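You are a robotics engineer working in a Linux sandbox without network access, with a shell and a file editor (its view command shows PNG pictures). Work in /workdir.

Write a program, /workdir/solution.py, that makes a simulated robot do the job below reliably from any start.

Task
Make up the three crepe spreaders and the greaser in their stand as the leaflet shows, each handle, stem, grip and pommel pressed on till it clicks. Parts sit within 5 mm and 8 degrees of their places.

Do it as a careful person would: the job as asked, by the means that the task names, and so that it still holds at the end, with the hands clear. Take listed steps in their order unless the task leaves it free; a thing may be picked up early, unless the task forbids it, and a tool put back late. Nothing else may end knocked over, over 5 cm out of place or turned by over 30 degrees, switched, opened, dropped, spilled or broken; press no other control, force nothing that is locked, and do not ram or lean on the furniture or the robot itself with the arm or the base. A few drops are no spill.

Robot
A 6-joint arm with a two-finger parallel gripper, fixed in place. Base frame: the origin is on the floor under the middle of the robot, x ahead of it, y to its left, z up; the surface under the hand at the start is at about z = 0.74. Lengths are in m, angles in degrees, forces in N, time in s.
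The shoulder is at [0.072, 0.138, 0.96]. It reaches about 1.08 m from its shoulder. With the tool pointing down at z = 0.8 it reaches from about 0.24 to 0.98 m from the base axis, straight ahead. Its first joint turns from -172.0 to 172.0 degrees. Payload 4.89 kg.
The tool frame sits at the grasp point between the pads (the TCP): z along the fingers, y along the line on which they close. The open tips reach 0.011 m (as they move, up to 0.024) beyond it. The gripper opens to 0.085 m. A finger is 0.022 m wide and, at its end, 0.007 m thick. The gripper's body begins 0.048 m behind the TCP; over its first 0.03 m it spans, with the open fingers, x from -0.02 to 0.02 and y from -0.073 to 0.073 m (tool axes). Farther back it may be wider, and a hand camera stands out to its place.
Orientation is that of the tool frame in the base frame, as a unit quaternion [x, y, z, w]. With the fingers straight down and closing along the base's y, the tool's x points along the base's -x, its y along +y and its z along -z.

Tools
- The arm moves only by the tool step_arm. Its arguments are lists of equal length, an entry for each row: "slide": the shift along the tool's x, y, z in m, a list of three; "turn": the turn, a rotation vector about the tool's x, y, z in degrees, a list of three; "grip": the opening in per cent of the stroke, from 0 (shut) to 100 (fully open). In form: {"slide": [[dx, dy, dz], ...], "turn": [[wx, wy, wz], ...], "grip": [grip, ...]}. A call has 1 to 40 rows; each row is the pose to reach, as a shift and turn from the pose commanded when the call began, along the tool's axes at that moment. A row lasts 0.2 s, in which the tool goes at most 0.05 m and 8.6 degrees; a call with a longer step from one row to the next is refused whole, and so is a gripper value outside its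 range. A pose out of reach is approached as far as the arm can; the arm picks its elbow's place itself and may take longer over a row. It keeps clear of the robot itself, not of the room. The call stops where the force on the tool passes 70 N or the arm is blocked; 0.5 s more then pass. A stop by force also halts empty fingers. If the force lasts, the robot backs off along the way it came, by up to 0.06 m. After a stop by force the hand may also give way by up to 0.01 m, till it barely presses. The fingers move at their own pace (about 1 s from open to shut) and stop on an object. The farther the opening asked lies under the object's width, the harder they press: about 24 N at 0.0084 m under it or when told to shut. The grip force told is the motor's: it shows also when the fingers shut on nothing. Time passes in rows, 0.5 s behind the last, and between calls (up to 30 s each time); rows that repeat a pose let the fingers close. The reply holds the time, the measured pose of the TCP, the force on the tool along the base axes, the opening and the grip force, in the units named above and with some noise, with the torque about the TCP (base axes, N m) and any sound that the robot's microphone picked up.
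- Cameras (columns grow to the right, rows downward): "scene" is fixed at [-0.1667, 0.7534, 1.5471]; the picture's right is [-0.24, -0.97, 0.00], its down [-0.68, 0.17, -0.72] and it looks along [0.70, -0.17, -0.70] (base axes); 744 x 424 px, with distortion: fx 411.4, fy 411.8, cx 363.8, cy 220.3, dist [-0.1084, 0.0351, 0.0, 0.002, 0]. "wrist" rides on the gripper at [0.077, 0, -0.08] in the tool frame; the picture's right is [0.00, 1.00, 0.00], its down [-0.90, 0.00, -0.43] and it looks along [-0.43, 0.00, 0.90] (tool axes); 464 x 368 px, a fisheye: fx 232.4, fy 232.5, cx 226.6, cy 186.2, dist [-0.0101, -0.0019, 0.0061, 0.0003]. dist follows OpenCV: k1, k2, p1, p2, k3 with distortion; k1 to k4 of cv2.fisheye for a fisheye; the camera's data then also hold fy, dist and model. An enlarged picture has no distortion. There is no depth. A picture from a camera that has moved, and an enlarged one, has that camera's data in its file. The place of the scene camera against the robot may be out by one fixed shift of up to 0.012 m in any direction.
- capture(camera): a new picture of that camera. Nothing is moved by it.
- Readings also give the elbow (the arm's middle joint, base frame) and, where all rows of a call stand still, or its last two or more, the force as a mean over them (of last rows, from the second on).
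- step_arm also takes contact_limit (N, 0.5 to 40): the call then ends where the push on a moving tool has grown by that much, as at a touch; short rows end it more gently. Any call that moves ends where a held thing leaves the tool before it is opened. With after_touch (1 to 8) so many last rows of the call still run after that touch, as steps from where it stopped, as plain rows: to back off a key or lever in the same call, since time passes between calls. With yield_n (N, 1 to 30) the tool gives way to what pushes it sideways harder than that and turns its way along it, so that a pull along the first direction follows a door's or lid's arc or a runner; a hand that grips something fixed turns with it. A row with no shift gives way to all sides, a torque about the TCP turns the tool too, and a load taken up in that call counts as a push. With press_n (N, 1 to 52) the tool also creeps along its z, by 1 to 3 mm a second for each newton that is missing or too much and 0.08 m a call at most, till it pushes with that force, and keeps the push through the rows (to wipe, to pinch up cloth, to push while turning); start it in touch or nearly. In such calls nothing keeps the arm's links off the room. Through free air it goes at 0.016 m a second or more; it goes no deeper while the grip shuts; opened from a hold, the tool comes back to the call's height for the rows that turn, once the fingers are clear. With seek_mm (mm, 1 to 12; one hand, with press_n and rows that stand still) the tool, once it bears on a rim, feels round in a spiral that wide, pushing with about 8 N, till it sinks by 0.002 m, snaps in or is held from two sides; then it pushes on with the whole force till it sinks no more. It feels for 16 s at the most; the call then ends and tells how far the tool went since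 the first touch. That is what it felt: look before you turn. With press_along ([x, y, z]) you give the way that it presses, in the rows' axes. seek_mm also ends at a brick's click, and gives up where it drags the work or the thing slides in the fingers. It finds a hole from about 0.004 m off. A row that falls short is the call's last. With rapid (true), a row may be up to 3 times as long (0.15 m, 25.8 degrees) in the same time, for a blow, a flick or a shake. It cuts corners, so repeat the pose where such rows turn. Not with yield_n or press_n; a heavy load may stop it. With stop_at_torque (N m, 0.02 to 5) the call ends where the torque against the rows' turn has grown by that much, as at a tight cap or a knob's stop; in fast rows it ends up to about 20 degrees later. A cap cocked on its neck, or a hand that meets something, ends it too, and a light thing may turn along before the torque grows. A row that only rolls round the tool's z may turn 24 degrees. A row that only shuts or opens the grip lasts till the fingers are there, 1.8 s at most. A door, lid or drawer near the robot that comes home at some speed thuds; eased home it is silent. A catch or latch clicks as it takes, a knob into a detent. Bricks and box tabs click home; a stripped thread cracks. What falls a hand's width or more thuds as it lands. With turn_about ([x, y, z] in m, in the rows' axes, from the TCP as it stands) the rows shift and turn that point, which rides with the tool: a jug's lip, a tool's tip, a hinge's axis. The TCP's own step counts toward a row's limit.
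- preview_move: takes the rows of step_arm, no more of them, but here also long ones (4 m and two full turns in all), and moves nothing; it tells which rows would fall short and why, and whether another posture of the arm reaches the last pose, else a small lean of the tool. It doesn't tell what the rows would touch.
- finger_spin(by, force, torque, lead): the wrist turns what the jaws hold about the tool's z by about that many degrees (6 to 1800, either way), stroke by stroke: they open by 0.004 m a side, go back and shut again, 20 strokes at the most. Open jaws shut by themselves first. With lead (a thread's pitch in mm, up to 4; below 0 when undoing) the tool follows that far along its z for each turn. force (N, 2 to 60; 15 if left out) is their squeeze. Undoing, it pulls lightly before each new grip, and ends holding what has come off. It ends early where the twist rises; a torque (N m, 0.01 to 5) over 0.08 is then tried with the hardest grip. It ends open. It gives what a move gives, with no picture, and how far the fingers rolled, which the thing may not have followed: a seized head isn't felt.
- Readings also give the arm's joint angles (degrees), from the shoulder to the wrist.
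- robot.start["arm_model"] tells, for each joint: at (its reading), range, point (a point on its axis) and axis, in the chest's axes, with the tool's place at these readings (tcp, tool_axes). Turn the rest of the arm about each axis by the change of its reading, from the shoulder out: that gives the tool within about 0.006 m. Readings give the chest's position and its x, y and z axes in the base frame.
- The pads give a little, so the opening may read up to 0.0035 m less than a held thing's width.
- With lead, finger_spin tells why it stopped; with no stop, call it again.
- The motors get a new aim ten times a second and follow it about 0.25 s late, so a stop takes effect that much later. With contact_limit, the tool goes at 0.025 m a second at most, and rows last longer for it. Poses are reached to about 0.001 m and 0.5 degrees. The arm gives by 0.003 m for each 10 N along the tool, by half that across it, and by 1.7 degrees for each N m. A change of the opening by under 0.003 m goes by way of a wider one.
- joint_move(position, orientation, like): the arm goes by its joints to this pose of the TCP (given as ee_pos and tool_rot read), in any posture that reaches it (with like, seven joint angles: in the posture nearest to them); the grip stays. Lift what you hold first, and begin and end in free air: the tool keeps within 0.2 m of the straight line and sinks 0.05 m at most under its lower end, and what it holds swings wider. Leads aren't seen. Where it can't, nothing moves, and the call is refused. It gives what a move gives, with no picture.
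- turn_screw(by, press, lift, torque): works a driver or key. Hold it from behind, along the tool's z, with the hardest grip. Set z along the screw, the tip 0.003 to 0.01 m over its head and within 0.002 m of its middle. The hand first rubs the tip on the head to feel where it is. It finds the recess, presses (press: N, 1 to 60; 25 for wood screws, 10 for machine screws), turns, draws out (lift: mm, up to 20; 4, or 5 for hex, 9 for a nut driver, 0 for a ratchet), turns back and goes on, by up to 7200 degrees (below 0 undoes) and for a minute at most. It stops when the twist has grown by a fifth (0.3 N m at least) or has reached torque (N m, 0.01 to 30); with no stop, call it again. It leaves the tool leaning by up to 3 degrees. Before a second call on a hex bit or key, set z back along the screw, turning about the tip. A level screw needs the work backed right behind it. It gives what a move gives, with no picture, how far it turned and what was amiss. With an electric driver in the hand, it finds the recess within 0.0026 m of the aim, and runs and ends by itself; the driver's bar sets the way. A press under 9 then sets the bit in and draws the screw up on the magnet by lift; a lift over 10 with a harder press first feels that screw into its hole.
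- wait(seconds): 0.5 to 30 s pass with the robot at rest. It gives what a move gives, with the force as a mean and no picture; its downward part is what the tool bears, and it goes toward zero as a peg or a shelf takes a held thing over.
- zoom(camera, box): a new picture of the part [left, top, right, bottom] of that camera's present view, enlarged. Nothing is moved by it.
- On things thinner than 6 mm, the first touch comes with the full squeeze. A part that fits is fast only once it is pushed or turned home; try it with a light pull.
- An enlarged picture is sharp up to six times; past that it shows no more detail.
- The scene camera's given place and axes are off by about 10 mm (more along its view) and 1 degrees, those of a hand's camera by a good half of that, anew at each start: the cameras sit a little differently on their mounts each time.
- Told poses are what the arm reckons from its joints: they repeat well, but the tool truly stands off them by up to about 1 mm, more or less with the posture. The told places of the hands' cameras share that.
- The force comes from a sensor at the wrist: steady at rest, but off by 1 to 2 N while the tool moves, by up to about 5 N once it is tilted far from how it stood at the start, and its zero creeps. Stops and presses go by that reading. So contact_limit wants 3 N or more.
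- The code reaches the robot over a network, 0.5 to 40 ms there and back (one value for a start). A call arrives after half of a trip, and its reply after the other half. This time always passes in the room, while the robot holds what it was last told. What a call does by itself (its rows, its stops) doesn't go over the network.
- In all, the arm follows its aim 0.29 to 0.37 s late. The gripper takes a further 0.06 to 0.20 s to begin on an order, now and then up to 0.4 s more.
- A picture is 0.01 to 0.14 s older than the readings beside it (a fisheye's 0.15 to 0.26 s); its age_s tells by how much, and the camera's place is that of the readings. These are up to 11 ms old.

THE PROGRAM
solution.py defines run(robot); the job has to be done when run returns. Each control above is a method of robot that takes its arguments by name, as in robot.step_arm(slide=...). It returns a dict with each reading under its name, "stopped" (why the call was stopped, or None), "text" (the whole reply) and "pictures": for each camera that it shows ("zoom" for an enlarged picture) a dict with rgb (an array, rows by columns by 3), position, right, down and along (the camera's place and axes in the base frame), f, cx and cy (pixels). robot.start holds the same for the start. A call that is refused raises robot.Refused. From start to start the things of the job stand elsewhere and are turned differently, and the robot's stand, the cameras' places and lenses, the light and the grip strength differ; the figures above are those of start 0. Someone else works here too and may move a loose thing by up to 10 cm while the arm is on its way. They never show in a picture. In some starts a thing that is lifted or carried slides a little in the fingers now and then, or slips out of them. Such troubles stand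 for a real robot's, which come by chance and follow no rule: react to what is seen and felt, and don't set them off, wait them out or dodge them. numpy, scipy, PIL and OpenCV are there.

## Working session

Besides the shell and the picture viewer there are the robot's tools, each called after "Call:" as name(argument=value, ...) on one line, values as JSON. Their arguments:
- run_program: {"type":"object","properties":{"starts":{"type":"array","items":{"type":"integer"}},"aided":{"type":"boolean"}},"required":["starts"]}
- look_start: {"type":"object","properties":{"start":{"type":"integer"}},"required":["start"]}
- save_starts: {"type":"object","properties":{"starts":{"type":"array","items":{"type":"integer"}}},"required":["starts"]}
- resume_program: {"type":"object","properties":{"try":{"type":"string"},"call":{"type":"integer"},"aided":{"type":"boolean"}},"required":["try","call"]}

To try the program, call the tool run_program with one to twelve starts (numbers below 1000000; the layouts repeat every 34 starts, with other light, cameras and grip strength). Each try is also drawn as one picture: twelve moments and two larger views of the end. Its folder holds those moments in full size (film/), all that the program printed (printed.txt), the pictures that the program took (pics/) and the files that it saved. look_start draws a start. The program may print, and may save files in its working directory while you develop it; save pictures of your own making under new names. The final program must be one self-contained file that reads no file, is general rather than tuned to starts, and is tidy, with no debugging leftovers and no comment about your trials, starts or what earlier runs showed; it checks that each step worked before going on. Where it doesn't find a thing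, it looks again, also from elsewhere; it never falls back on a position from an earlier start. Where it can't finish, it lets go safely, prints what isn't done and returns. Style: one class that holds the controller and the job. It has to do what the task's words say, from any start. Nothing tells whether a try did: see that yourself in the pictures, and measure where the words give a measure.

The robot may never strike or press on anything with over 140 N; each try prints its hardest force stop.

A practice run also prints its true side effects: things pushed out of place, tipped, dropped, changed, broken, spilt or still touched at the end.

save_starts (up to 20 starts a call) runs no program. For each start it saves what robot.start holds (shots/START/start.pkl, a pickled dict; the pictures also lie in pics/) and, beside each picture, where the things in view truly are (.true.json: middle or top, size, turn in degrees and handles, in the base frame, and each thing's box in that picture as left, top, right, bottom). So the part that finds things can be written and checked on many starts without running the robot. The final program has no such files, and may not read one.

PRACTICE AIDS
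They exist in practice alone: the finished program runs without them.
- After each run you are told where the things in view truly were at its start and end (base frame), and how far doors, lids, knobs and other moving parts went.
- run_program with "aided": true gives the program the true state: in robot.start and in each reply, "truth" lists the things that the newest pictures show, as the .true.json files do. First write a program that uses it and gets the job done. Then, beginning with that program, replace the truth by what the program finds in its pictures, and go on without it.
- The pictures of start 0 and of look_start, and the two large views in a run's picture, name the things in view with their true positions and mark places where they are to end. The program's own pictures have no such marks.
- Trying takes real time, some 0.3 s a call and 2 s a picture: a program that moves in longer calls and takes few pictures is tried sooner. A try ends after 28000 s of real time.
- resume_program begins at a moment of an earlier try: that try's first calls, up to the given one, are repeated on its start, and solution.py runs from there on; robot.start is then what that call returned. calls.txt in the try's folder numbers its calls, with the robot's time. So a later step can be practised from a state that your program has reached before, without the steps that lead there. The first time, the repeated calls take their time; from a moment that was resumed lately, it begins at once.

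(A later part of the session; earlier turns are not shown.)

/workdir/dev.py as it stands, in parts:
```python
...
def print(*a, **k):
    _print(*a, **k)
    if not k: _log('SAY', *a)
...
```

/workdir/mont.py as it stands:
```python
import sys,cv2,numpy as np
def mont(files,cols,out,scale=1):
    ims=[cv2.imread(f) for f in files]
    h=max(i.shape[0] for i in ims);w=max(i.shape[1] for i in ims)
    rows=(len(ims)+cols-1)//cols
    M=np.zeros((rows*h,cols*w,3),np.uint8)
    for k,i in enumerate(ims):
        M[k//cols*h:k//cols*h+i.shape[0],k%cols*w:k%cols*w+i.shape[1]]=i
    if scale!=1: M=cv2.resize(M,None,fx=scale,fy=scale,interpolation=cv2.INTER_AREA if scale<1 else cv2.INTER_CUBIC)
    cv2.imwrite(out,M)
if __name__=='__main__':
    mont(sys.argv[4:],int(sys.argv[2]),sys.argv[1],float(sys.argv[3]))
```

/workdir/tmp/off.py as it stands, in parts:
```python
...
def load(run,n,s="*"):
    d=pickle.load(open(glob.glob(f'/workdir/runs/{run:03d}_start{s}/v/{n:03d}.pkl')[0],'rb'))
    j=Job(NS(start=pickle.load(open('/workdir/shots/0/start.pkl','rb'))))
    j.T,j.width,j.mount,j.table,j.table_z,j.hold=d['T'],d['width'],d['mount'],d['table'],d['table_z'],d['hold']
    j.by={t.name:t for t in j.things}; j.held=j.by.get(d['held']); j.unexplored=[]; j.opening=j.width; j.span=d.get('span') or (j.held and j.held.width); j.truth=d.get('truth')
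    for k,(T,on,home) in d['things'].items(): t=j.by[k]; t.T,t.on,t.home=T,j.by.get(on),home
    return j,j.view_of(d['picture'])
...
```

```bash
cd /workdir && cat src/job1.py knobs.py dev.py
```

```text
    # ------------------------------------------------------------ picking and placing

    def free_spots(self, part):
        """Some places on the table where there is room to set a part down, the nearest first."""
        middle = self.azimuth(self.stand.T[:3, 3])
        spots = np.array([self.spot(middle + side, radius) for side in range(-50, 51, 5)
                          for radius in np.arange(0.45, 0.86, 0.05)])
        span = np.ptp(part.cloud) / 2 + 0.04
        around = spots[:, None] + turn(UP, np.arange(0, 360, 30))[:, :, 0] * span
        seen = np.max([sample(colour_map(view, 'table'), project(view, around)) for view in self.overviews], 0)
        others = [solid for thing in self.things if thing.T is not None and thing is not part
                  for solid in solids_of(thing, thing.T)]
        spots = spots[(seen.min(1) > 0.5) & (gap_to(others, spots[:, None], span) > 0.01)]
        chosen = []
        for spot in sorted(spots, key=lambda spot: np.linalg.norm(spot - part.T[:3, 3])):
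            if all(np.linalg.norm(spot - other) > 0.09 for other in chosen):
                chosen.append(spot)
        return chosen[:8]

    def rests_for(self, part):
        """Poses at which a part can be left for a while, each with what it then stands in."""
        taken = [other.T[:2, 3] for other in self.parts if other.on is self.rack and other.T is not None]
        for seat in rack_seats(part) if self.rack.T is not None else []:
            T = self.rack.T @ seat
            if all(np.linalg.norm(T[:2, 3] - place) > 0.02 for place in taken):
                yield self.rack, T
        for R, spot in product(part.rests, self.free_spots(part)):
            for heading in (0,) if part.round and abs(R[2, 2]) > 0.99 else (180, 0, 90, -90, 135, -135, 45, -45):
                yield None, resting(part, turn(UP, self.azimuth(spot) + heading) @ R, spot)

    def choose_move(self, part):
        """How to take a part to its seat; or, where no one grasp serves, to a rest on the way there."""
        seat = self.seat_of(part)
        for self.daring, onward in ((0.0, True), (0.002, True), (0.002, False)):
            self.stances = {}
            plan = self.plan_move(part, part.T, seat)
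            if plan:
                return plan, None
            for on, T in self.rests_for(part):
                plan = self.plan_move(part, part.T, T)
                if plan and (self.plan_move(part, T, seat) if onward else apart(part.T, T)[0] > 0.05):
                    return plan, (on, T)
        raise RuntimeError(f'no grasp reaches the {part.name}')

    def pick(self, part, plan):
        """Grips a part as planned and lifts it; tells whether it is held."""
        opening = plan.width + FINGER_GAP
        if not self.travel(raised(plan.pick, HOVER), opening):
            return False
        believed = part.T
        self.notice(self.look(carry(part.T, part.middle), 0.13))
        if part.T is None:
            return False
        if not (self.measure(part, reach=0.002, lean=5) if part.on else self.measure(part)):
            self.forget(part.on if part.on is self.rack else part)
            return False
        pose = part.T @ np.linalg.inv(believed) @ plan.pick
        way = np.stack([raised(pose, rise) for rise in np.linspace(0, HOVER, 5)])
        gap = self.room(way, hand_balls(opening, tip_reach(plan.width)), self.solids(), False).min()
        if apart(plan.pick, pose)[0] > 0.015 or gap < -self.daring - 0.002:
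            return False
        self.settle(raised(pose, HOVER), 0.0015)
        self.slide(pose, 0.005, contact_limit=5)
        if apart(self.T, pose)[0] < 0.004:
            self.settle(pose, 0.0007)
            self.fingers(0.0)
            if LEAST_SPAN * plan.width < self.width < plan.width + 0.003:
                self.held, self.hold, self.span, part.on = part, np.linalg.inv(self.T) @ part.T, plan.width, None
                self.slide(raised(self.T, HOVER), 0.01, rest=1)
                return not self.lost_hold()
            self.fingers(opening)
        self.slide(raised(pose, HOVER), 0.01)
        self.forget(part.on if part.on is self.rack else part)
        return False

    def gauge_hold(self):
        """Sees how the part sits in the fingers now; tells whether that could be seen."""
        part, T = self.held, self.T @ self.hold
        view = self.look(carry(T, part.cloud), 0.015)
        pads = self.T @ frame([0, 0, tip_reach(self.span) - PAD_DEPTH])
        model = squashed(part, self.hold, self.width)
        best = NS(share=0.0)
        for reach, swing, drop in ((0.002, 1, 0), (0.005, 4, 0), (0.005, 4, 0.008), (0.005, 4, -0.008),
                                   (0.012, 12, 0), (0.006, 6, 0.016), (0.006, 6, -0.016)):
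            result = fit([(view, self.blends(part))], model, raised(T, -drop), [reach, 0.0005, reach, 0.5, swing, 0.5],
                         reach, about=pads)
            if result.count > 30 and 1 - result.share < 0.6 * (1 - best.share):
                best = result
            if best.share > 0.9:
                break
        if best.share < 0.65:
            return False
        self.hold, part.T = np.linalg.inv(self.T) @ best.T, best.T
        return True

    def put_pose(self, goal):
        """The tool pose that brings the held part to a goal, or None."""
        part = self.held
        return self.stance(part, goal, np.linalg.inv(self.hold), self.span, self.solids() + solids_of(part, goal))[0]

    def aim(self, near, goal):
        """The tool pose close to near that brings the held part exactly to the goal."""
        spin = yaw_of(np.linalg.inv(goal) @ near @ self.hold)
        spin = spin if self.held.round else 180 * round(spin / 180)
        return goal @ frame(R=turn(UP, spin)) @ np.linalg.inv(self.hold)

    def viewpoints(self, put):
        """Poses over the seat from which both the held part and the place where it goes in show well, best first."""
        part = self.held
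        mouth = carry(self.seat_of(part), mouth_of(part))
        lens = self.lens @ self.mount
        view = NS(T=lens, f=200, centre=np.array([220, 220]), dist=None, rgb=np.zeros((440, 440)))
        clear = 1 - paint(view, hand_clouds(self.span) + clouds_of(part, self.hold), 2)
        foot = project(view, carry(self.hold, UP * [[0], [0.01], [0.03]]))
        ahead, aside = np.cross(put[:3, 1], UP), put[:3, 1]
        shifts = np.array([ahead * a + aside * b + UP * (part.depth + c) for a in (0, -0.02, 0.02, -0.04, 0.04)
                           for b in (0, -0.03, 0.03) for c in (0.02, 0.035, 0.05)])
        poses = np.stack([frame(shift) @ put for shift in shifts])
        cost = np.linalg.norm(shifts - shifts[0], axis=1) * 5
        for k, pose in enumerate(poses):
            view.T = pose @ lens
            cost[k] -= sample(clear, project(view, mouth)).mean()
            if part.kind == 'handle':
                cost[k] += sample(paint(view, self.blends(part), 9), foot).mean()
            if part.kind == 'grip':
                cost[k] += sample(paint(view, self.blends(part.base), 3), project(view, mouth)).mean()
        balls, solids = self.balls(), self.solids()
        halfway = np.stack([frame(shift * [0.5, 0.5, 1]) @ put for shift in shifts])
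        gap = np.min([self.room(way, balls, solids) for way in (poses, halfway)]
                     + [self.room(raised(poses, rise), balls, solids, False) for rise in (0.03, 0.06)], 0)
        order = np.argsort(cost + np.maximum(0.015 - gap, 0) * 50)
        return [*poses[order[gap[order] > 0.004][:3]], raised(put, HOVER)]

    def release(self, T, on):
        """Lets go of the held part, which stands at T in the thing on, and lifts the hand."""
        part = self.held
        self.fingers(self.span + FINGER_GAP)
        self.held, part.T, part.on = None, T, on
        self.slide(raised(self.T, HOVER), 0.01, rest=1)

    def insert(self, part):
        """Takes the held part to its seat and works it in; tells whether it is in."""
        for ahead, aside, spin in np.multiply(PROBES, (0.002, 0.0012, 0.7) if part.kind == 'bar' else (0.003, 0.002, 0)):
            put = self.put_pose(self.seat_of(part))
            if put is None or not any(self.held and self.travel(pose) for pose in self.viewpoints(put)):
                return False
            self.gauge_hold()
            self.measure_base(part)
            goal = self.aim(put, self.seat_of(part))
            if apart(put, goal)[0] > 0.012:
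                continue
            shift = np.cross(put[:3, 1], UP) * ahead + put[:3, 1] * aside
            goal = nudged(goal, np.r_[shift, UP * np.radians(spin)], goal[:3, 3])
            self.slide(raised(goal, self.T[2, 3] - goal[2, 3]), 0.015)
            self.settle(raised(goal, part.depth + 0.003))
            if self.press(part, goal):
                return True
            if self.lost_hold():
                return False
            self.slide(raised(goal, part.depth + 0.02), 0.005)
        return False

    def measure_base(self, part):
        """Sees where the thing is that a part goes into or onto; failing that, where the stand is."""
        base = part.base
        mouth = carry(self.seat_of(part), mouth_of(part))
        if base.kind == 'handle':
            view = self.look(carry(base.T, UP * [[base.height], [base.height - 0.05]]), 0.02)
            seen = self.measure(base, view, 0.001, lean=1)
        else:
            seen = base is not self.stand and self.measure(base.base if base.kind == 'stem' else base, reach=0.002)
        mouth[:, 2] = self.table_z + STAND_TOP
        return seen or any(self.measure(self.stand, self.look(mouth, margin), 0.003) for margin in (0.06, 0.2))

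    def press(self, part, goal):
        """Lowers the held part into its seat and pushes ever harder till it clicks; tells whether it has gone in."""
        clicks = self.clicks
        for force in (4, 9, 22) if part.clicks else (4, 4):
            stopped = not self.slide(raised(goal, -0.002 - force / 2500), 0.0015, contact_limit=force)
            short = self.T[2, 3] - goal[2, 3]
            part.home = self.clicks > clicks and short < 0.004
            if self.clicks > clicks:
                return True
            if self.width < LEAST_SPAN * self.span:
                return False
            if not part.clicks and short < 0.003:
                return True
            if force == 9 and not (stopped and short < part.depth - 0.004):
                return False
        return short < part.depth / 2

    def push(self, part, force):
        """Presses on the top of a part in its seat with the shut fingers; tells whether it is down."""
        seat, clicks = self.seat_of(part), self.clicks
        high = max(part.T[2, 3] - seat[2, 3], 0) + 0.014
        solids = self.solids({part.name: seat})
        for tilt in sorted(TILTS[abs(TILTS) < 65], key=abs):
            tips = frame(UP * part.height, tool_axes(0, tilt)) @ frame([-np.sign(tilt) * PAD_HALF, 0, -tip_reach(0)])
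            pose, _ = self.stance(part, seat, raised(tips, 0.006), 0.0, solids)
            if pose is not None and self.travel(raised(pose, HOVER), 0.0):
                break
        else:
            return False
        pose = raised(pose, -0.006)
        self.settle(raised(pose, high), 0.0006)
        self.slide(raised(pose, -0.005), 0.0015, contact_limit=4)
        proud = self.T[2, 3] - pose[2, 3]
        self.slide(raised(pose, -0.004 - force / 2500), 0.0015, contact_limit=force)
        self.slide(raised(pose, HOVER), 0.01, rest=1)
        return self.clicks > clicks or abs(proud) < 0.002

    def sits(self, part):
        """Sees whether a part that does not click is down in its seat."""
        seat = self.seat_of(part)
        if not self.measure(part, reach=0.002, rise=0.003, lean=3):
            return False
        if np.linalg.norm(seat[:3, 3] - part.T[:3, 3]) > 0.004 or lean_of(part.T) > 3:
            return False
        part.T = frame([*part.T[:2, 3], seat[2, 3]], turn(UP, yaw_of(part.T)))
        return True

    def confirm(self, part):
        """Checks that a part in its seat is home, and pushes it home if it is not."""
        if part.clicks:
            part.home = part.home or self.push(part, 36)
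            part.T = self.seat_of(part)
        else:
            part.home = self.sits(part) or (self.push(part, 6) and self.sits(part))
        if not part.home:
            part.doubts += 1
            self.forget(part)
        return part.home

    def set_down(self, on, goal):
        """Sets the held part down on the table or in the rack; tells whether it did."""
        part, put = self.held, self.put_pose(goal)
        if put is None or not self.travel(raised(put, HOVER)):
            return False
        self.gauge_hold()
        if on is not None:
            goal = np.linalg.inv(on.T) @ goal
            self.measure(on, reach=0.002)
            goal = on.T @ goal
        put = self.aim(put, goal)
        self.settle(raised(put, 0.01 if on is None else 0.035), 0.0007)
        self.slide(raised(put, -0.004), 0.0015, contact_limit=4)
        if self.lost_hold():
            return False
        if self.T[2, 3] > put[2, 3] + 0.008:
            self.slide(raised(put, HOVER), 0.01)
            return False
        self.release(put @ self.hold, on)
        return True

    def put_aside(self):
        """Frees the hand of a part that it cannot seat as it holds it."""
        for on, T in self.rests_for(self.held):
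            if self.held is None or self.set_down(on, T):
                return
        raise RuntimeError('there is no place to set a part down')

    def install(self, part):
        tried = False
        for _ in range(14):
            self.survey([part], part.last_seen)
            if part.on is part.base and not tried:
                tried = True
                if self.confirm(part):
                    return
                continue
            plan, rest = self.choose_move(part)
            if not self.pick(part, plan):
                continue
            tried = False
            self.gauge_hold()
            if rest is not None:
                self.set_down(*rest)
            elif self.insert(part):
                self.release(self.seat_of(part), part.base)
            if self.held is not None:
                self.put_aside()
        raise RuntimeError(f'the {part.name} would not go into its place')

    # ------------------------------------------------------------ the job

    def explore(self):
        self.find_stand()
        self.find_leaflet()
        self.unexplored[0][1][2] = 0.2
        self.calibrate()
        self.survey(self.things)
        self.unexplored = []

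    def withdraw(self):
        """Takes the hand well away from the work."""
        point = self.spot(self.azimuth(self.T[:3, 3]), 0.55)
        self.face(point, 0.55, [self.azimuth(point)], (15, 25))

    def run(self):
        try:
            self.explore()
            for part in self.parts:
                self.install(part)
        except (RuntimeError, self.robot.Refused) as trouble:
            print(f'Stopped: {trouble}.')
        self.withdraw()
        undone = [part.name for part in self.parts if not part.home]
        print('Not in place: ' + ', '.join(undone) + '.' if undone else 'The spreaders and the greaser are made up.')


def run(robot):
    Job(robot).run()

PATIENCE, SEED, DROP_ROWS, SKIP = 420, 0, (3, 45), ()
DROPS = dict(bar=0.3, handle=0.3, grip=0.3, puck=0.6, stem=0.6, pommel=0.6)


# ================================================================ DEV ONLY
import time as _time, pickle as _pickle, os as _os, traceback as _tb
np.set_printoptions(precision=2, suppress=True, linewidth=200)
_D = NS(n=0, views=[], job=None, truth={}, t0=_time.time(), fits=0)
def _pose(T): return f'{np.round(T[:3,3]*1e3,1)} y{yaw_of(T):.1f} l{lean_of(T):.1f}'
_D.file = open('log.txt', 'w', buffering=1); _D.was = {}; _D.rel = None
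def _log(*a): print(f'[{getattr(_D,"time",0):.0f}s c{getattr(_D,"calls",0)}]', *a, file=_D.file)
_print = print
def print(*a, **k):
    _print(*a, **k)
    if not k: _log('SAY', *a)
def _watch(self, reply):
    for t in reply.get('truth') or []:
        n = t['name'].replace('spreader ', ''); c = np.array(t['centre'])
        if self.held is not None and self.held.name == n:
            rel = carry(np.linalg.inv(self.T), c)
            if _D.rel is not None and _D.rel[0] == n and np.linalg.norm(rel - _D.rel[1]) > 0.0035: _log('TRUTH SLID', n, (rel - _D.rel[1]) * 1e3); _D.rel = None
            if _D.rel is None or _D.rel[0] != n: _D.rel = (n, rel)
            _D.was.pop(n, None)
        else:
            if _D.rel is not None and _D.rel[0] == n: _D.rel = None; _log('TRUTH LET GO', n, c * 1e3, np.array(t.get('size', 0)) * 1e3)
            if n in _D.was and np.linalg.norm(c - _D.was[n]) > 0.004: _log('TRUTH MOVED', n, _D.was[n] * 1e3, c * 1e3)
            _D.was[n] = c
_note = Job.note
def _note2(self, reply):
    _D.time = reply.get('time', 0)
    for t in reply.get('truth') or []: _D.truth[t['name'].replace('spreader ', '')] = t
    r = _note(self, reply); _watch(self, reply)
    if reply.get('stopped') or reply.get('heard'):
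        _log('   ', _pose(self.T), 'F', reply['wrist_force'], 'w', reply['grip_width'], (reply.get('stopped') or '')[:70], reply.get('heard') or '')
    return r
Job.note = _note2
_view_of = Job.view_of
def _view_of2(self, picture):
    v = _view_of(self, picture); _D.n += 1; v.n = _D.n; v.marks = []
    _flush(); _D.views.append(v)
    _os.makedirs('v', exist_ok=True)
    _pickle.dump(dict(picture={k: x for k, x in picture.items()}, T=self.T, width=self.width, mount=self.mount, table=self.table, table_z=self.table_z,
                      held=self.held and self.held.name, span=self.span, truth=dict(_D.truth), hold=self.hold, things={t.name: (t.T, t.on and t.on.name, t.home) for t in self.things}), open(f'v/{v.n:03d}.pkl', 'wb'))
    return v
Job.view_of = _view_of2
def _flush(keep=3):
    while len(_D.views) > keep:
        v = _D.views.pop(0)
        im = np.ascontiguousarray(v.rgb.astype(np.uint8)[..., ::-1])
        cs, _ = cv2.findContours(v.hand.copy(), cv2.RETR_LIST, cv2.CHAIN_APPROX_NONE); cv2.drawContours(im, cs, -1, (255, 0, 255), 1)
        for k, (pts, text, share) in enumerate(v.marks[-6:]):
            for u in pts[::2]:
                if abs(u).max() < 2000: cv2.circle(im, (int(round(u[0])), int(round(u[1]))), 0, (0, 255, 0) if share > 0.55 else (0, 0, 255), 2)
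            cv2.putText(im, text, (3, 30 + 14 * k), 0, 0.45, (255, 255, 0), 1)
        cv2.putText(im, str(v.n), (3, 14), 0, 0.5, (0, 255, 255), 2)
        cv2.imwrite(f'v/{v.n:03d}.jpg', im)
_fit = fit
def fit(sights, thing, T, slack, reach, floor=-np.inf, about=None):
    r = _fit(sights, thing, T, slack, reach, floor, about)
    v, covers = sights[0]
    if hasattr(v, 'marks') and not getattr(_D, 'quiet', 0):
        e = edges(v, thing, r.T, 0.0007, v.hand | paint(v, covers, 3), floor)
        v.marks.append((project(v, e.points), f'{thing.name} {r.share:.2f}/{r.count}', r.share))
        c = carry(r.T, thing.middle); t = _D.truth.get({'rack': 'drilled block'}.get(thing.name, thing.name))
        _log(f'  v{v.n} fit {thing.name} {r.share:.2f}/{r.count} {_pose(r.T)} d{(c-carry(T,thing.middle))*1e3} a{apart(T,r.T)[1]:.1f}', f'err{(c-t["centre"])*1e3}' if t else '')
    return r
def _wrap(name, show=None):
    f = getattr(Job, name, None)
    if f is None: return
    def g(self, *a, **k):
        t = _time.process_time(); r = f(self, *a, **k)
        _log(name, *[x.name for x in a if hasattr(x, 'name')], show(self, r, a) if show else (r if isinstance(r, (bool, np.bool_, str)) else ''), f'cpu{_time.process_time()-t:.1f}')
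        return r
    setattr(Job, name, g)
_wrap('calibrate', lambda s, r, a: f'{s.mount[:3,3]*1e3} {Rot.from_matrix(s.mount[:3,:3]).as_rotvec(degrees=True)} stand {_pose(s.stand.T)}')
_wrap('survey', lambda s, r, a: '\n' + '\n'.join(f'      {t.name} {t.T is not None and _pose(t.T)}' for t in s.things) if len(a[0]) > 5 else '')
_wrap('choose_move', lambda s, r, a: f'cost {r[0].cost:.1f} w{r[0].width} pick {_pose(r[0].pick)} put {_pose(r[0].put)} ' + (f'REST {r[1][0] and r[1][0].name} {r[1][1][2,:3]}' if r[1] else ''))
_wrap('press', lambda s, r, a: f'{r} off {(s.T[:3,3]-a[1][:3,3])*1e3}')
_wrap('gauge_hold', lambda s, r, a: f'{r} hold {s.hold[:3,3]*1e3} axis {s.hold[:3,2]*57.3}')
for _n in ('measure_base', 'put_aside', 'install', 'find_stand', 'find_leaflet', 'read_rack', 'forget', 'pick', 'place', 'insert', 'set_down', 'confirm', 'push'): _wrap(_n)
_study = Job.study
def _study2(self, parts, points):
    _D.quiet = 1; t0 = _time.process_time(); n = _D.n; _study(self, parts, points); _D.quiet = 0
    _pickle.dump(dict(parts=[p.name for p in parts], points=points, views=list(range(n + 1, _D.n + 1)), found={p.name: p.T for p in parts}), open(f'v/study{n+1:03d}.pk', 'wb'))
    for p in parts:
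        t = _D.truth.get(p.name)
        _log('STUDY', f'v{n+1}', p.name, 'none' if p.T is None else f'{carry(p.T, p.middle)*1e3} up {p.T[2,:3]} on {p.on and p.on.name} err {t and (carry(p.T, p.middle) - t["centre"])*1e3}', f'cpu{_time.process_time()-t0:.1f}')
        for v in _D.views if p.T is not None else []:
            if v.n > n: v.marks.append((project(v, outline(v, p, p.T)[0]), p.name, 1))
Job.study = _study2

_install = Job.install
def _install2(self, part):
    _D.mark = _D.time; _D.job = self
    _D.drop = int(_D.rng.integers(*DROP_ROWS)) if _D.rng.uniform() < DROPS.get(part.kind, 0) else None
    if part.kind in SKIP: return
    _install(self, part); _D.mark = 1e9
Job.install = _install2
_route = Job.route
def _route2(self, goal, opening=None):
    r = _route(self, goal, opening)
    if r is None: _log('NO ROUTE', _pose(self.T), '->', _pose(goal))
    return r
Job.route = _route2
_examine = Job.examine
def _examine2(self, view, thing, *a, **k):
    r = _examine(self, view, thing, *a, **k); print(f'          v{view.n} {thing.name} share {r.share:.2f}/{r.count} fill {r.fill:.2f} shown {r.shown:.2f} hole {r.hole:.2f} good {r.good} up {r.T[2,:3]}', file=_D.file); return r
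Job.examine = _examine2
class _Spy:
    def __init__(s, r): s.r = r; s.start = r.start; s.Refused = r.Refused
    def __getattr__(s, name):
        def call(**k):
            if getattr(_D, 'time', 0) - getattr(_D, 'mark', 1e9) > PATIENCE: raise Exception('DEV patience')
            if name == 'step_arm' and getattr(_D, 'drop', None) is not None and _D.job.held is not None and 'contact_limit' not in k:
                n = len(k['grip'])
                if _D.drop < n:
                    m = _D.drop + 2; wide = min(100, 100 * (_D.job.span + 0.012) / STROKE)
                    s.r.step_arm(slide=k['slide'][:m], turn=k['turn'][:m], grip=([0] * _D.drop + [wide] * 2)[:min(m, n)])
                    reply = dict(s.r.step_arm(slide=[[0, 0, 0]], turn=[[0, 0, 0]], grip=[0])); reply['stopped'] = 'DEV DROP'
                    _D.drop = None; _D.calls += 2
                    return reply
                _D.drop -= n
            reply = getattr(s.r, name)(**k); _D.calls = getattr(_D, 'calls', 0) + 1
            for t in reply.get('truth') or []: _D.truth[t['name'].replace('spreader ', '')] = t
            return reply
        return call
_run = run
def run(robot):
    _D.rng = np.random.default_rng(int(robot.start['pictures']['scene']['rgb'].sum()) + SEED)
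    try: _run(_Spy(robot))
    except Exception as e: print('DEV patience' if 'patience' in str(e) else _tb.format_exc(limit=-3))
    _flush(0); print('real', round(_time.time() - _D.t0), 'cpu', round(_time.process_time()), 'views', _D.n)
```

```bash
cd /workdir && cat tmp/off.py sub.py ev.sh lg.sh; ls runs | tail -20; ls runs/*/v/study* | wc -l; for s in 36 38 40 42; do echo == $s; ./ev.sh 014 $s | cut -c1-190 | head -24; done; df -h /workdir | tail -1
```

```text
import pickle,json,time,sys,glob
exec(open('/workdir/clean.py').read())
np.set_printoptions(precision=2,suppress=True,linewidth=200)
def P(T): return f'{np.round(T[:3,3]*1e3,1)} y{yaw_of(T):.1f} l{lean_of(T):.1f}'
def load(run,n,s="*"):
    d=pickle.load(open(glob.glob(f'/workdir/runs/{run:03d}_start{s}/v/{n:03d}.pkl')[0],'rb'))
    j=Job(NS(start=pickle.load(open('/workdir/shots/0/start.pkl','rb'))))
    j.T,j.width,j.mount,j.table,j.table_z,j.hold=d['T'],d['width'],d['mount'],d['table'],d['table_z'],d['hold']
    j.by={t.name:t for t in j.things}; j.held=j.by.get(d['held']); j.unexplored=[]; j.opening=j.width; j.span=d.get('span') or (j.held and j.held.width); j.truth=d.get('truth')
    for k,(T,on,home) in d['things'].items(): t=j.by[k]; t.T,t.on,t.home=T,j.by.get(on),home
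    return j,j.view_of(d['picture'])
def draw(v,thing,T,covers=(),floor=-np.inf,reach=0.002,scale=2):
    im=cv2.resize(v.rgb.astype(np.uint8)[...,::-1],None,fx=scale,fy=scale,interpolation=cv2.INTER_CUBIC)
    e=edges(v,thing,T,reach,v.hand|paint(v,covers,3),floor)
    for u in project(v,e.points): cv2.circle(im,tuple(int(x) for x in (u+0.5)*scale),1,(0,255,0),-1)
    for u in e.at[e.good]: cv2.circle(im,tuple(int(x) for x in (u+0.5)*scale),1,(0,0,255),-1)
    return im
def sub(f,a,b,n=1):
    s=open(f).read(); assert a in s,(f,a); open(f,'w').write(s.replace(a,b,n))
def cut(f,a,b,new):
    s=open(f).read(); i=s.index(a); k=s.index(b,i+1) if b else len(s); open(f,'w').write(s[:i]+new+s[k:])
#!/bin/bash
# ev.sh run start [t0 t1]: events round drops
./lg.sh $1 $2 $3 $4 | grep -E "STUDY|SAY|TRUTH (LET|SLID|MOVED)|REST|push|NO ROUTE|forget|False|set_down|put_aside|force" | awk '/LET GO/ && !f {next} /SAY/ {f=1} {print}'
#!/bin/bash
# lg.sh run start from_time to_time
f=$(ls -d /workdir/runs/$(printf %03d $1)_start$2)/log.txt
grep -E "^\[|^[A-Z]" $f | grep -vE "\] (survey|measure_base|install|insert) .*(True|  )cpu" | sed -e 's/stopped in row \([0-9]*\): the force on the tool changed.*aske*/TOUCH r\1/' -e 's/ cpu[0-9.]*$//' -e 's/  */ /g' | awk -v a=${3:-0} -v b=${4:-99999} '{ if (match($0,/^\[[0-9]+s/)) t=substr($0,2,RLENGTH-2)+0; if (t>=a && t<=b) print }' | cut -c1-150
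013_start10
013_start11
013_start12
013_start13
013_start14
013_start15
013_start16
013_start17
013_start18
013_start19
013_start2
013_start3
014_start19
014_start36
014_start37
014_start38
014_start39
014_start40
014_start41
014_start42
58
== 36
== 38
== 40
== 42
/dev/vda        252G  4.8G   77G   6% /ls: cannot access '/workdir/runs/012_start36': No such file or directory
grep: /log.txt: No such file or directory
ls: cannot access '/workdir/runs/012_start38': No such file or directory
grep: /log.txt: No such file or directory
ls: cannot access '/workdir/runs/012_start40': No such file or directory
grep: /log.txt: No such file or directory
ls: cannot access '/workdir/runs/012_start42': No such file or directory
grep: /log.txt: No such file or directory
```

```bash
cd /workdir && for s in 36 38 40 42; do echo == $s; ./ev.sh 14 $s | cut -c1-190 | head -22; done; ls runs/*/v/study* | awk -F/ '{print $2}' | uniq -c
```

```text
== 36
[425s c260] SAY The greaser stem slipped out of the fingers.
[425s c260] pick greaser stem False
[429s c261] TRUTH LET GO greaser stem [770. 276. 797.] [52. 52. 74.]
[432s c265] STUDY v91 greaser stem none
[456s c271] STUDY v92 greaser stem none
[492s c280] STUDY v95 greaser stem none
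[504s c283] STUDY v99 greaser stem none
[510s c285] STUDY v99 greaser stem none
[535s c292] STUDY v100 greaser stem none
[557s c299] STUDY v103 greaser stem none
[593s c308] STUDY v106 greaser stem none
[632s c320] STUDY v111 greaser stem none
[662s c327] STUDY v114 greaser stem none
[700s c339] STUDY v119 greaser stem none
[733s c347] STUDY v122 greaser stem none
[759s c354] STUDY v125 greaser stem none
[794s c363] STUDY v128 greaser stem none
[830s c372] STUDY v131 greaser stem none
[839s c373] SAY real 986 cpu 31 views 133
== 38
[203s c119] TRUTH SLID long handle [-0.46 -0.64 4. ]
[384s c222] choose_move felt puck cost 2.5 w0.055 pick [835.7 637. 772.6] y-127.5 l157.5 put [755.8 274.6 772.7] y-166.0 l157.5 REST None [0. 0. 1.]
[406s c234] TRUTH SLID felt puck [ 4.52 -19.45 18.58]
[408s c235] SAY The felt puck slipped out of the fingers.
[408s c235] set_down False
[413s c236] TRUTH LET GO felt puck [767. 254. 754.] [55. 55. 28.]
[436s c243] STUDY v80 felt puck [766.23 254.8 753.4 ] up [ 0. -0. 1.] on None err [-0.77 0.8 -0.6 ]
[467s c261] TRUTH LET GO felt puck [686. 516. 775.] [55. 55. 28.]
[481s c271] SAY The greaser stem slipped out of the fingers.
[481s c271] pick greaser stem False
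[485s c272] TRUTH LET GO greaser stem [955. 301. 797.] [52. 52. 74.]
[485s c273] STUDY v92 greaser stem none
[522s c286] STUDY v94 greaser stem none
[552s c293] STUDY v97 greaser stem none
[552s c293] STUDY v100 greaser stem none
[591s c304] STUDY v101 greaser stem none
[622s c311] STUDY v104 greaser stem none
[646s c318] STUDY v107 greaser stem none
[674s c325] STUDY v110 greaser stem none
[706s c333] STUDY v114 greaser stem none
[737s c340] STUDY v117 greaser stem none
[767s c347] STUDY v120 greaser stem none
== 40
[175s c104] TRUTH SLID short bar [ 0.93 0.32 19.99]
[177s c105] press short bar False off [ 0.59 0.08 18.21]
[177s c105] SAY The short bar slipped out of the fingers.
[177s c105] insert short bar False
[181s c106] TRUTH LET GO short bar [662. 392. 774.] [ 18. 120. 40.]
[205s c114] STUDY v52 short bar [661.41 392.88 775.73] up [0. 0. 1.] on stand err [-0.59 0.88 1.73]
[242s c137] TRUTH LET GO long handle [572. 490. 867.] [ 13. 13. 174.]
[273s c157] TRUTH LET GO medium handle [617. 441. 854.] [ 13. 13. 149.]
[284s c164] gauge_hold False hold [ -0.35 0.37 121.57] axis [ 0.06 -0.06 -57.3 ]
[303s c177] TRUTH LET GO short handle [662. 392. 842.] [ 13. 13. 124.]
[335s c195] TRUTH LET GO blue grip [571. 491. 945.] [23. 23. 34.]
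[365s c214] TRUTH LET GO green grip [617. 442. 920.] [23. 23. 34.]
[396s c233] TRUTH LET GO red grip [662. 392. 895.] [23. 23. 34.]
[413s c242] TRUTH SLID felt puck [ -0.38 -12.19 165.59]
[413s c242] SAY The felt puck slipped out of the fingers.
[413s c242] insert felt puck False
[418s c243] TRUTH LET GO felt puck [515. 565. 786.] [55. 55. 28.]
[440s c250] STUDY v90 felt puck none
[473s c259] STUDY v94 felt puck [515.07 566.12 787.23] up [ 0.79 0. -0.61] on None err [0.07 1.12 1.23]
[473s c259] choose_move felt puck cost 15.1 w0.055 pick [509.8 568.1 797.8] y-21.0 l172.5 put [392.4 628.4 772.7] y-117.9 l150.0 REST None [-1. 0. 0.]
[488s c263] forget felt puck 
[488s c263] pick felt puck False
== 42
[140s c76] TRUTH SLID medium bar [30.39 47.8 53.43]
[140s c76] SAY The medium bar slipped out of the fingers.
[140s c76] insert medium bar False
[146s c77] TRUTH LET GO medium bar [468. 455. 781.] [ 18. 150. 40.]
[175s c87] STUDY v36 medium bar [467.01 454.76 782.76] up [ 0.42 0.64 -0.64] on None err [-0.99 -0.24 1.76]
[175s c87] SAY Stopped: no grasp reaches the medium bar.
[186s c89] SAY Not in place: medium bar, short bar, long handle, medium handle, short handle, blue grip, green grip, red grip, felt puck, greaser stem
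[186s c89] SAY real 244 cpu 12 views 38
      6 014_start19
     14 014_start36
      2 014_start37
     16 014_start38
      1 014_start39
     11 014_start40
      7 014_start41
      1 014_start42
```

```bash
cd /workdir && python mont.py tmp/m.jpg 3 1 runs/014_start42/v/03[678].jpg runs/014_start40/v/09[0-5].jpg && python - <<'E'
import pickle
for s,n in ((42,37),(40,95)):
    d=pickle.load(open(f'/workdir/runs/014_start{s}/v/{n:03d}.pkl','rb'))
    print(d['truth']['medium bar' if s==42 else 'felt puck'])
E
```

```text
{'name': 'medium spreader bar', 'centre': [0.468, 0.455, 0.781], 'size': [0.018, 0.15, 0.04], 'yaw': 7.0, 'tilt': 86, 'foot_top_z': [0.74, 0.822]}
{'name': 'felt puck', 'centre': [0.515, 0.565, 0.786], 'size': [0.055, 0.055, 0.028], 'yaw': 131.0, 'tilt': 0, 'foot_top_z': [0.772, 0.8]}
```

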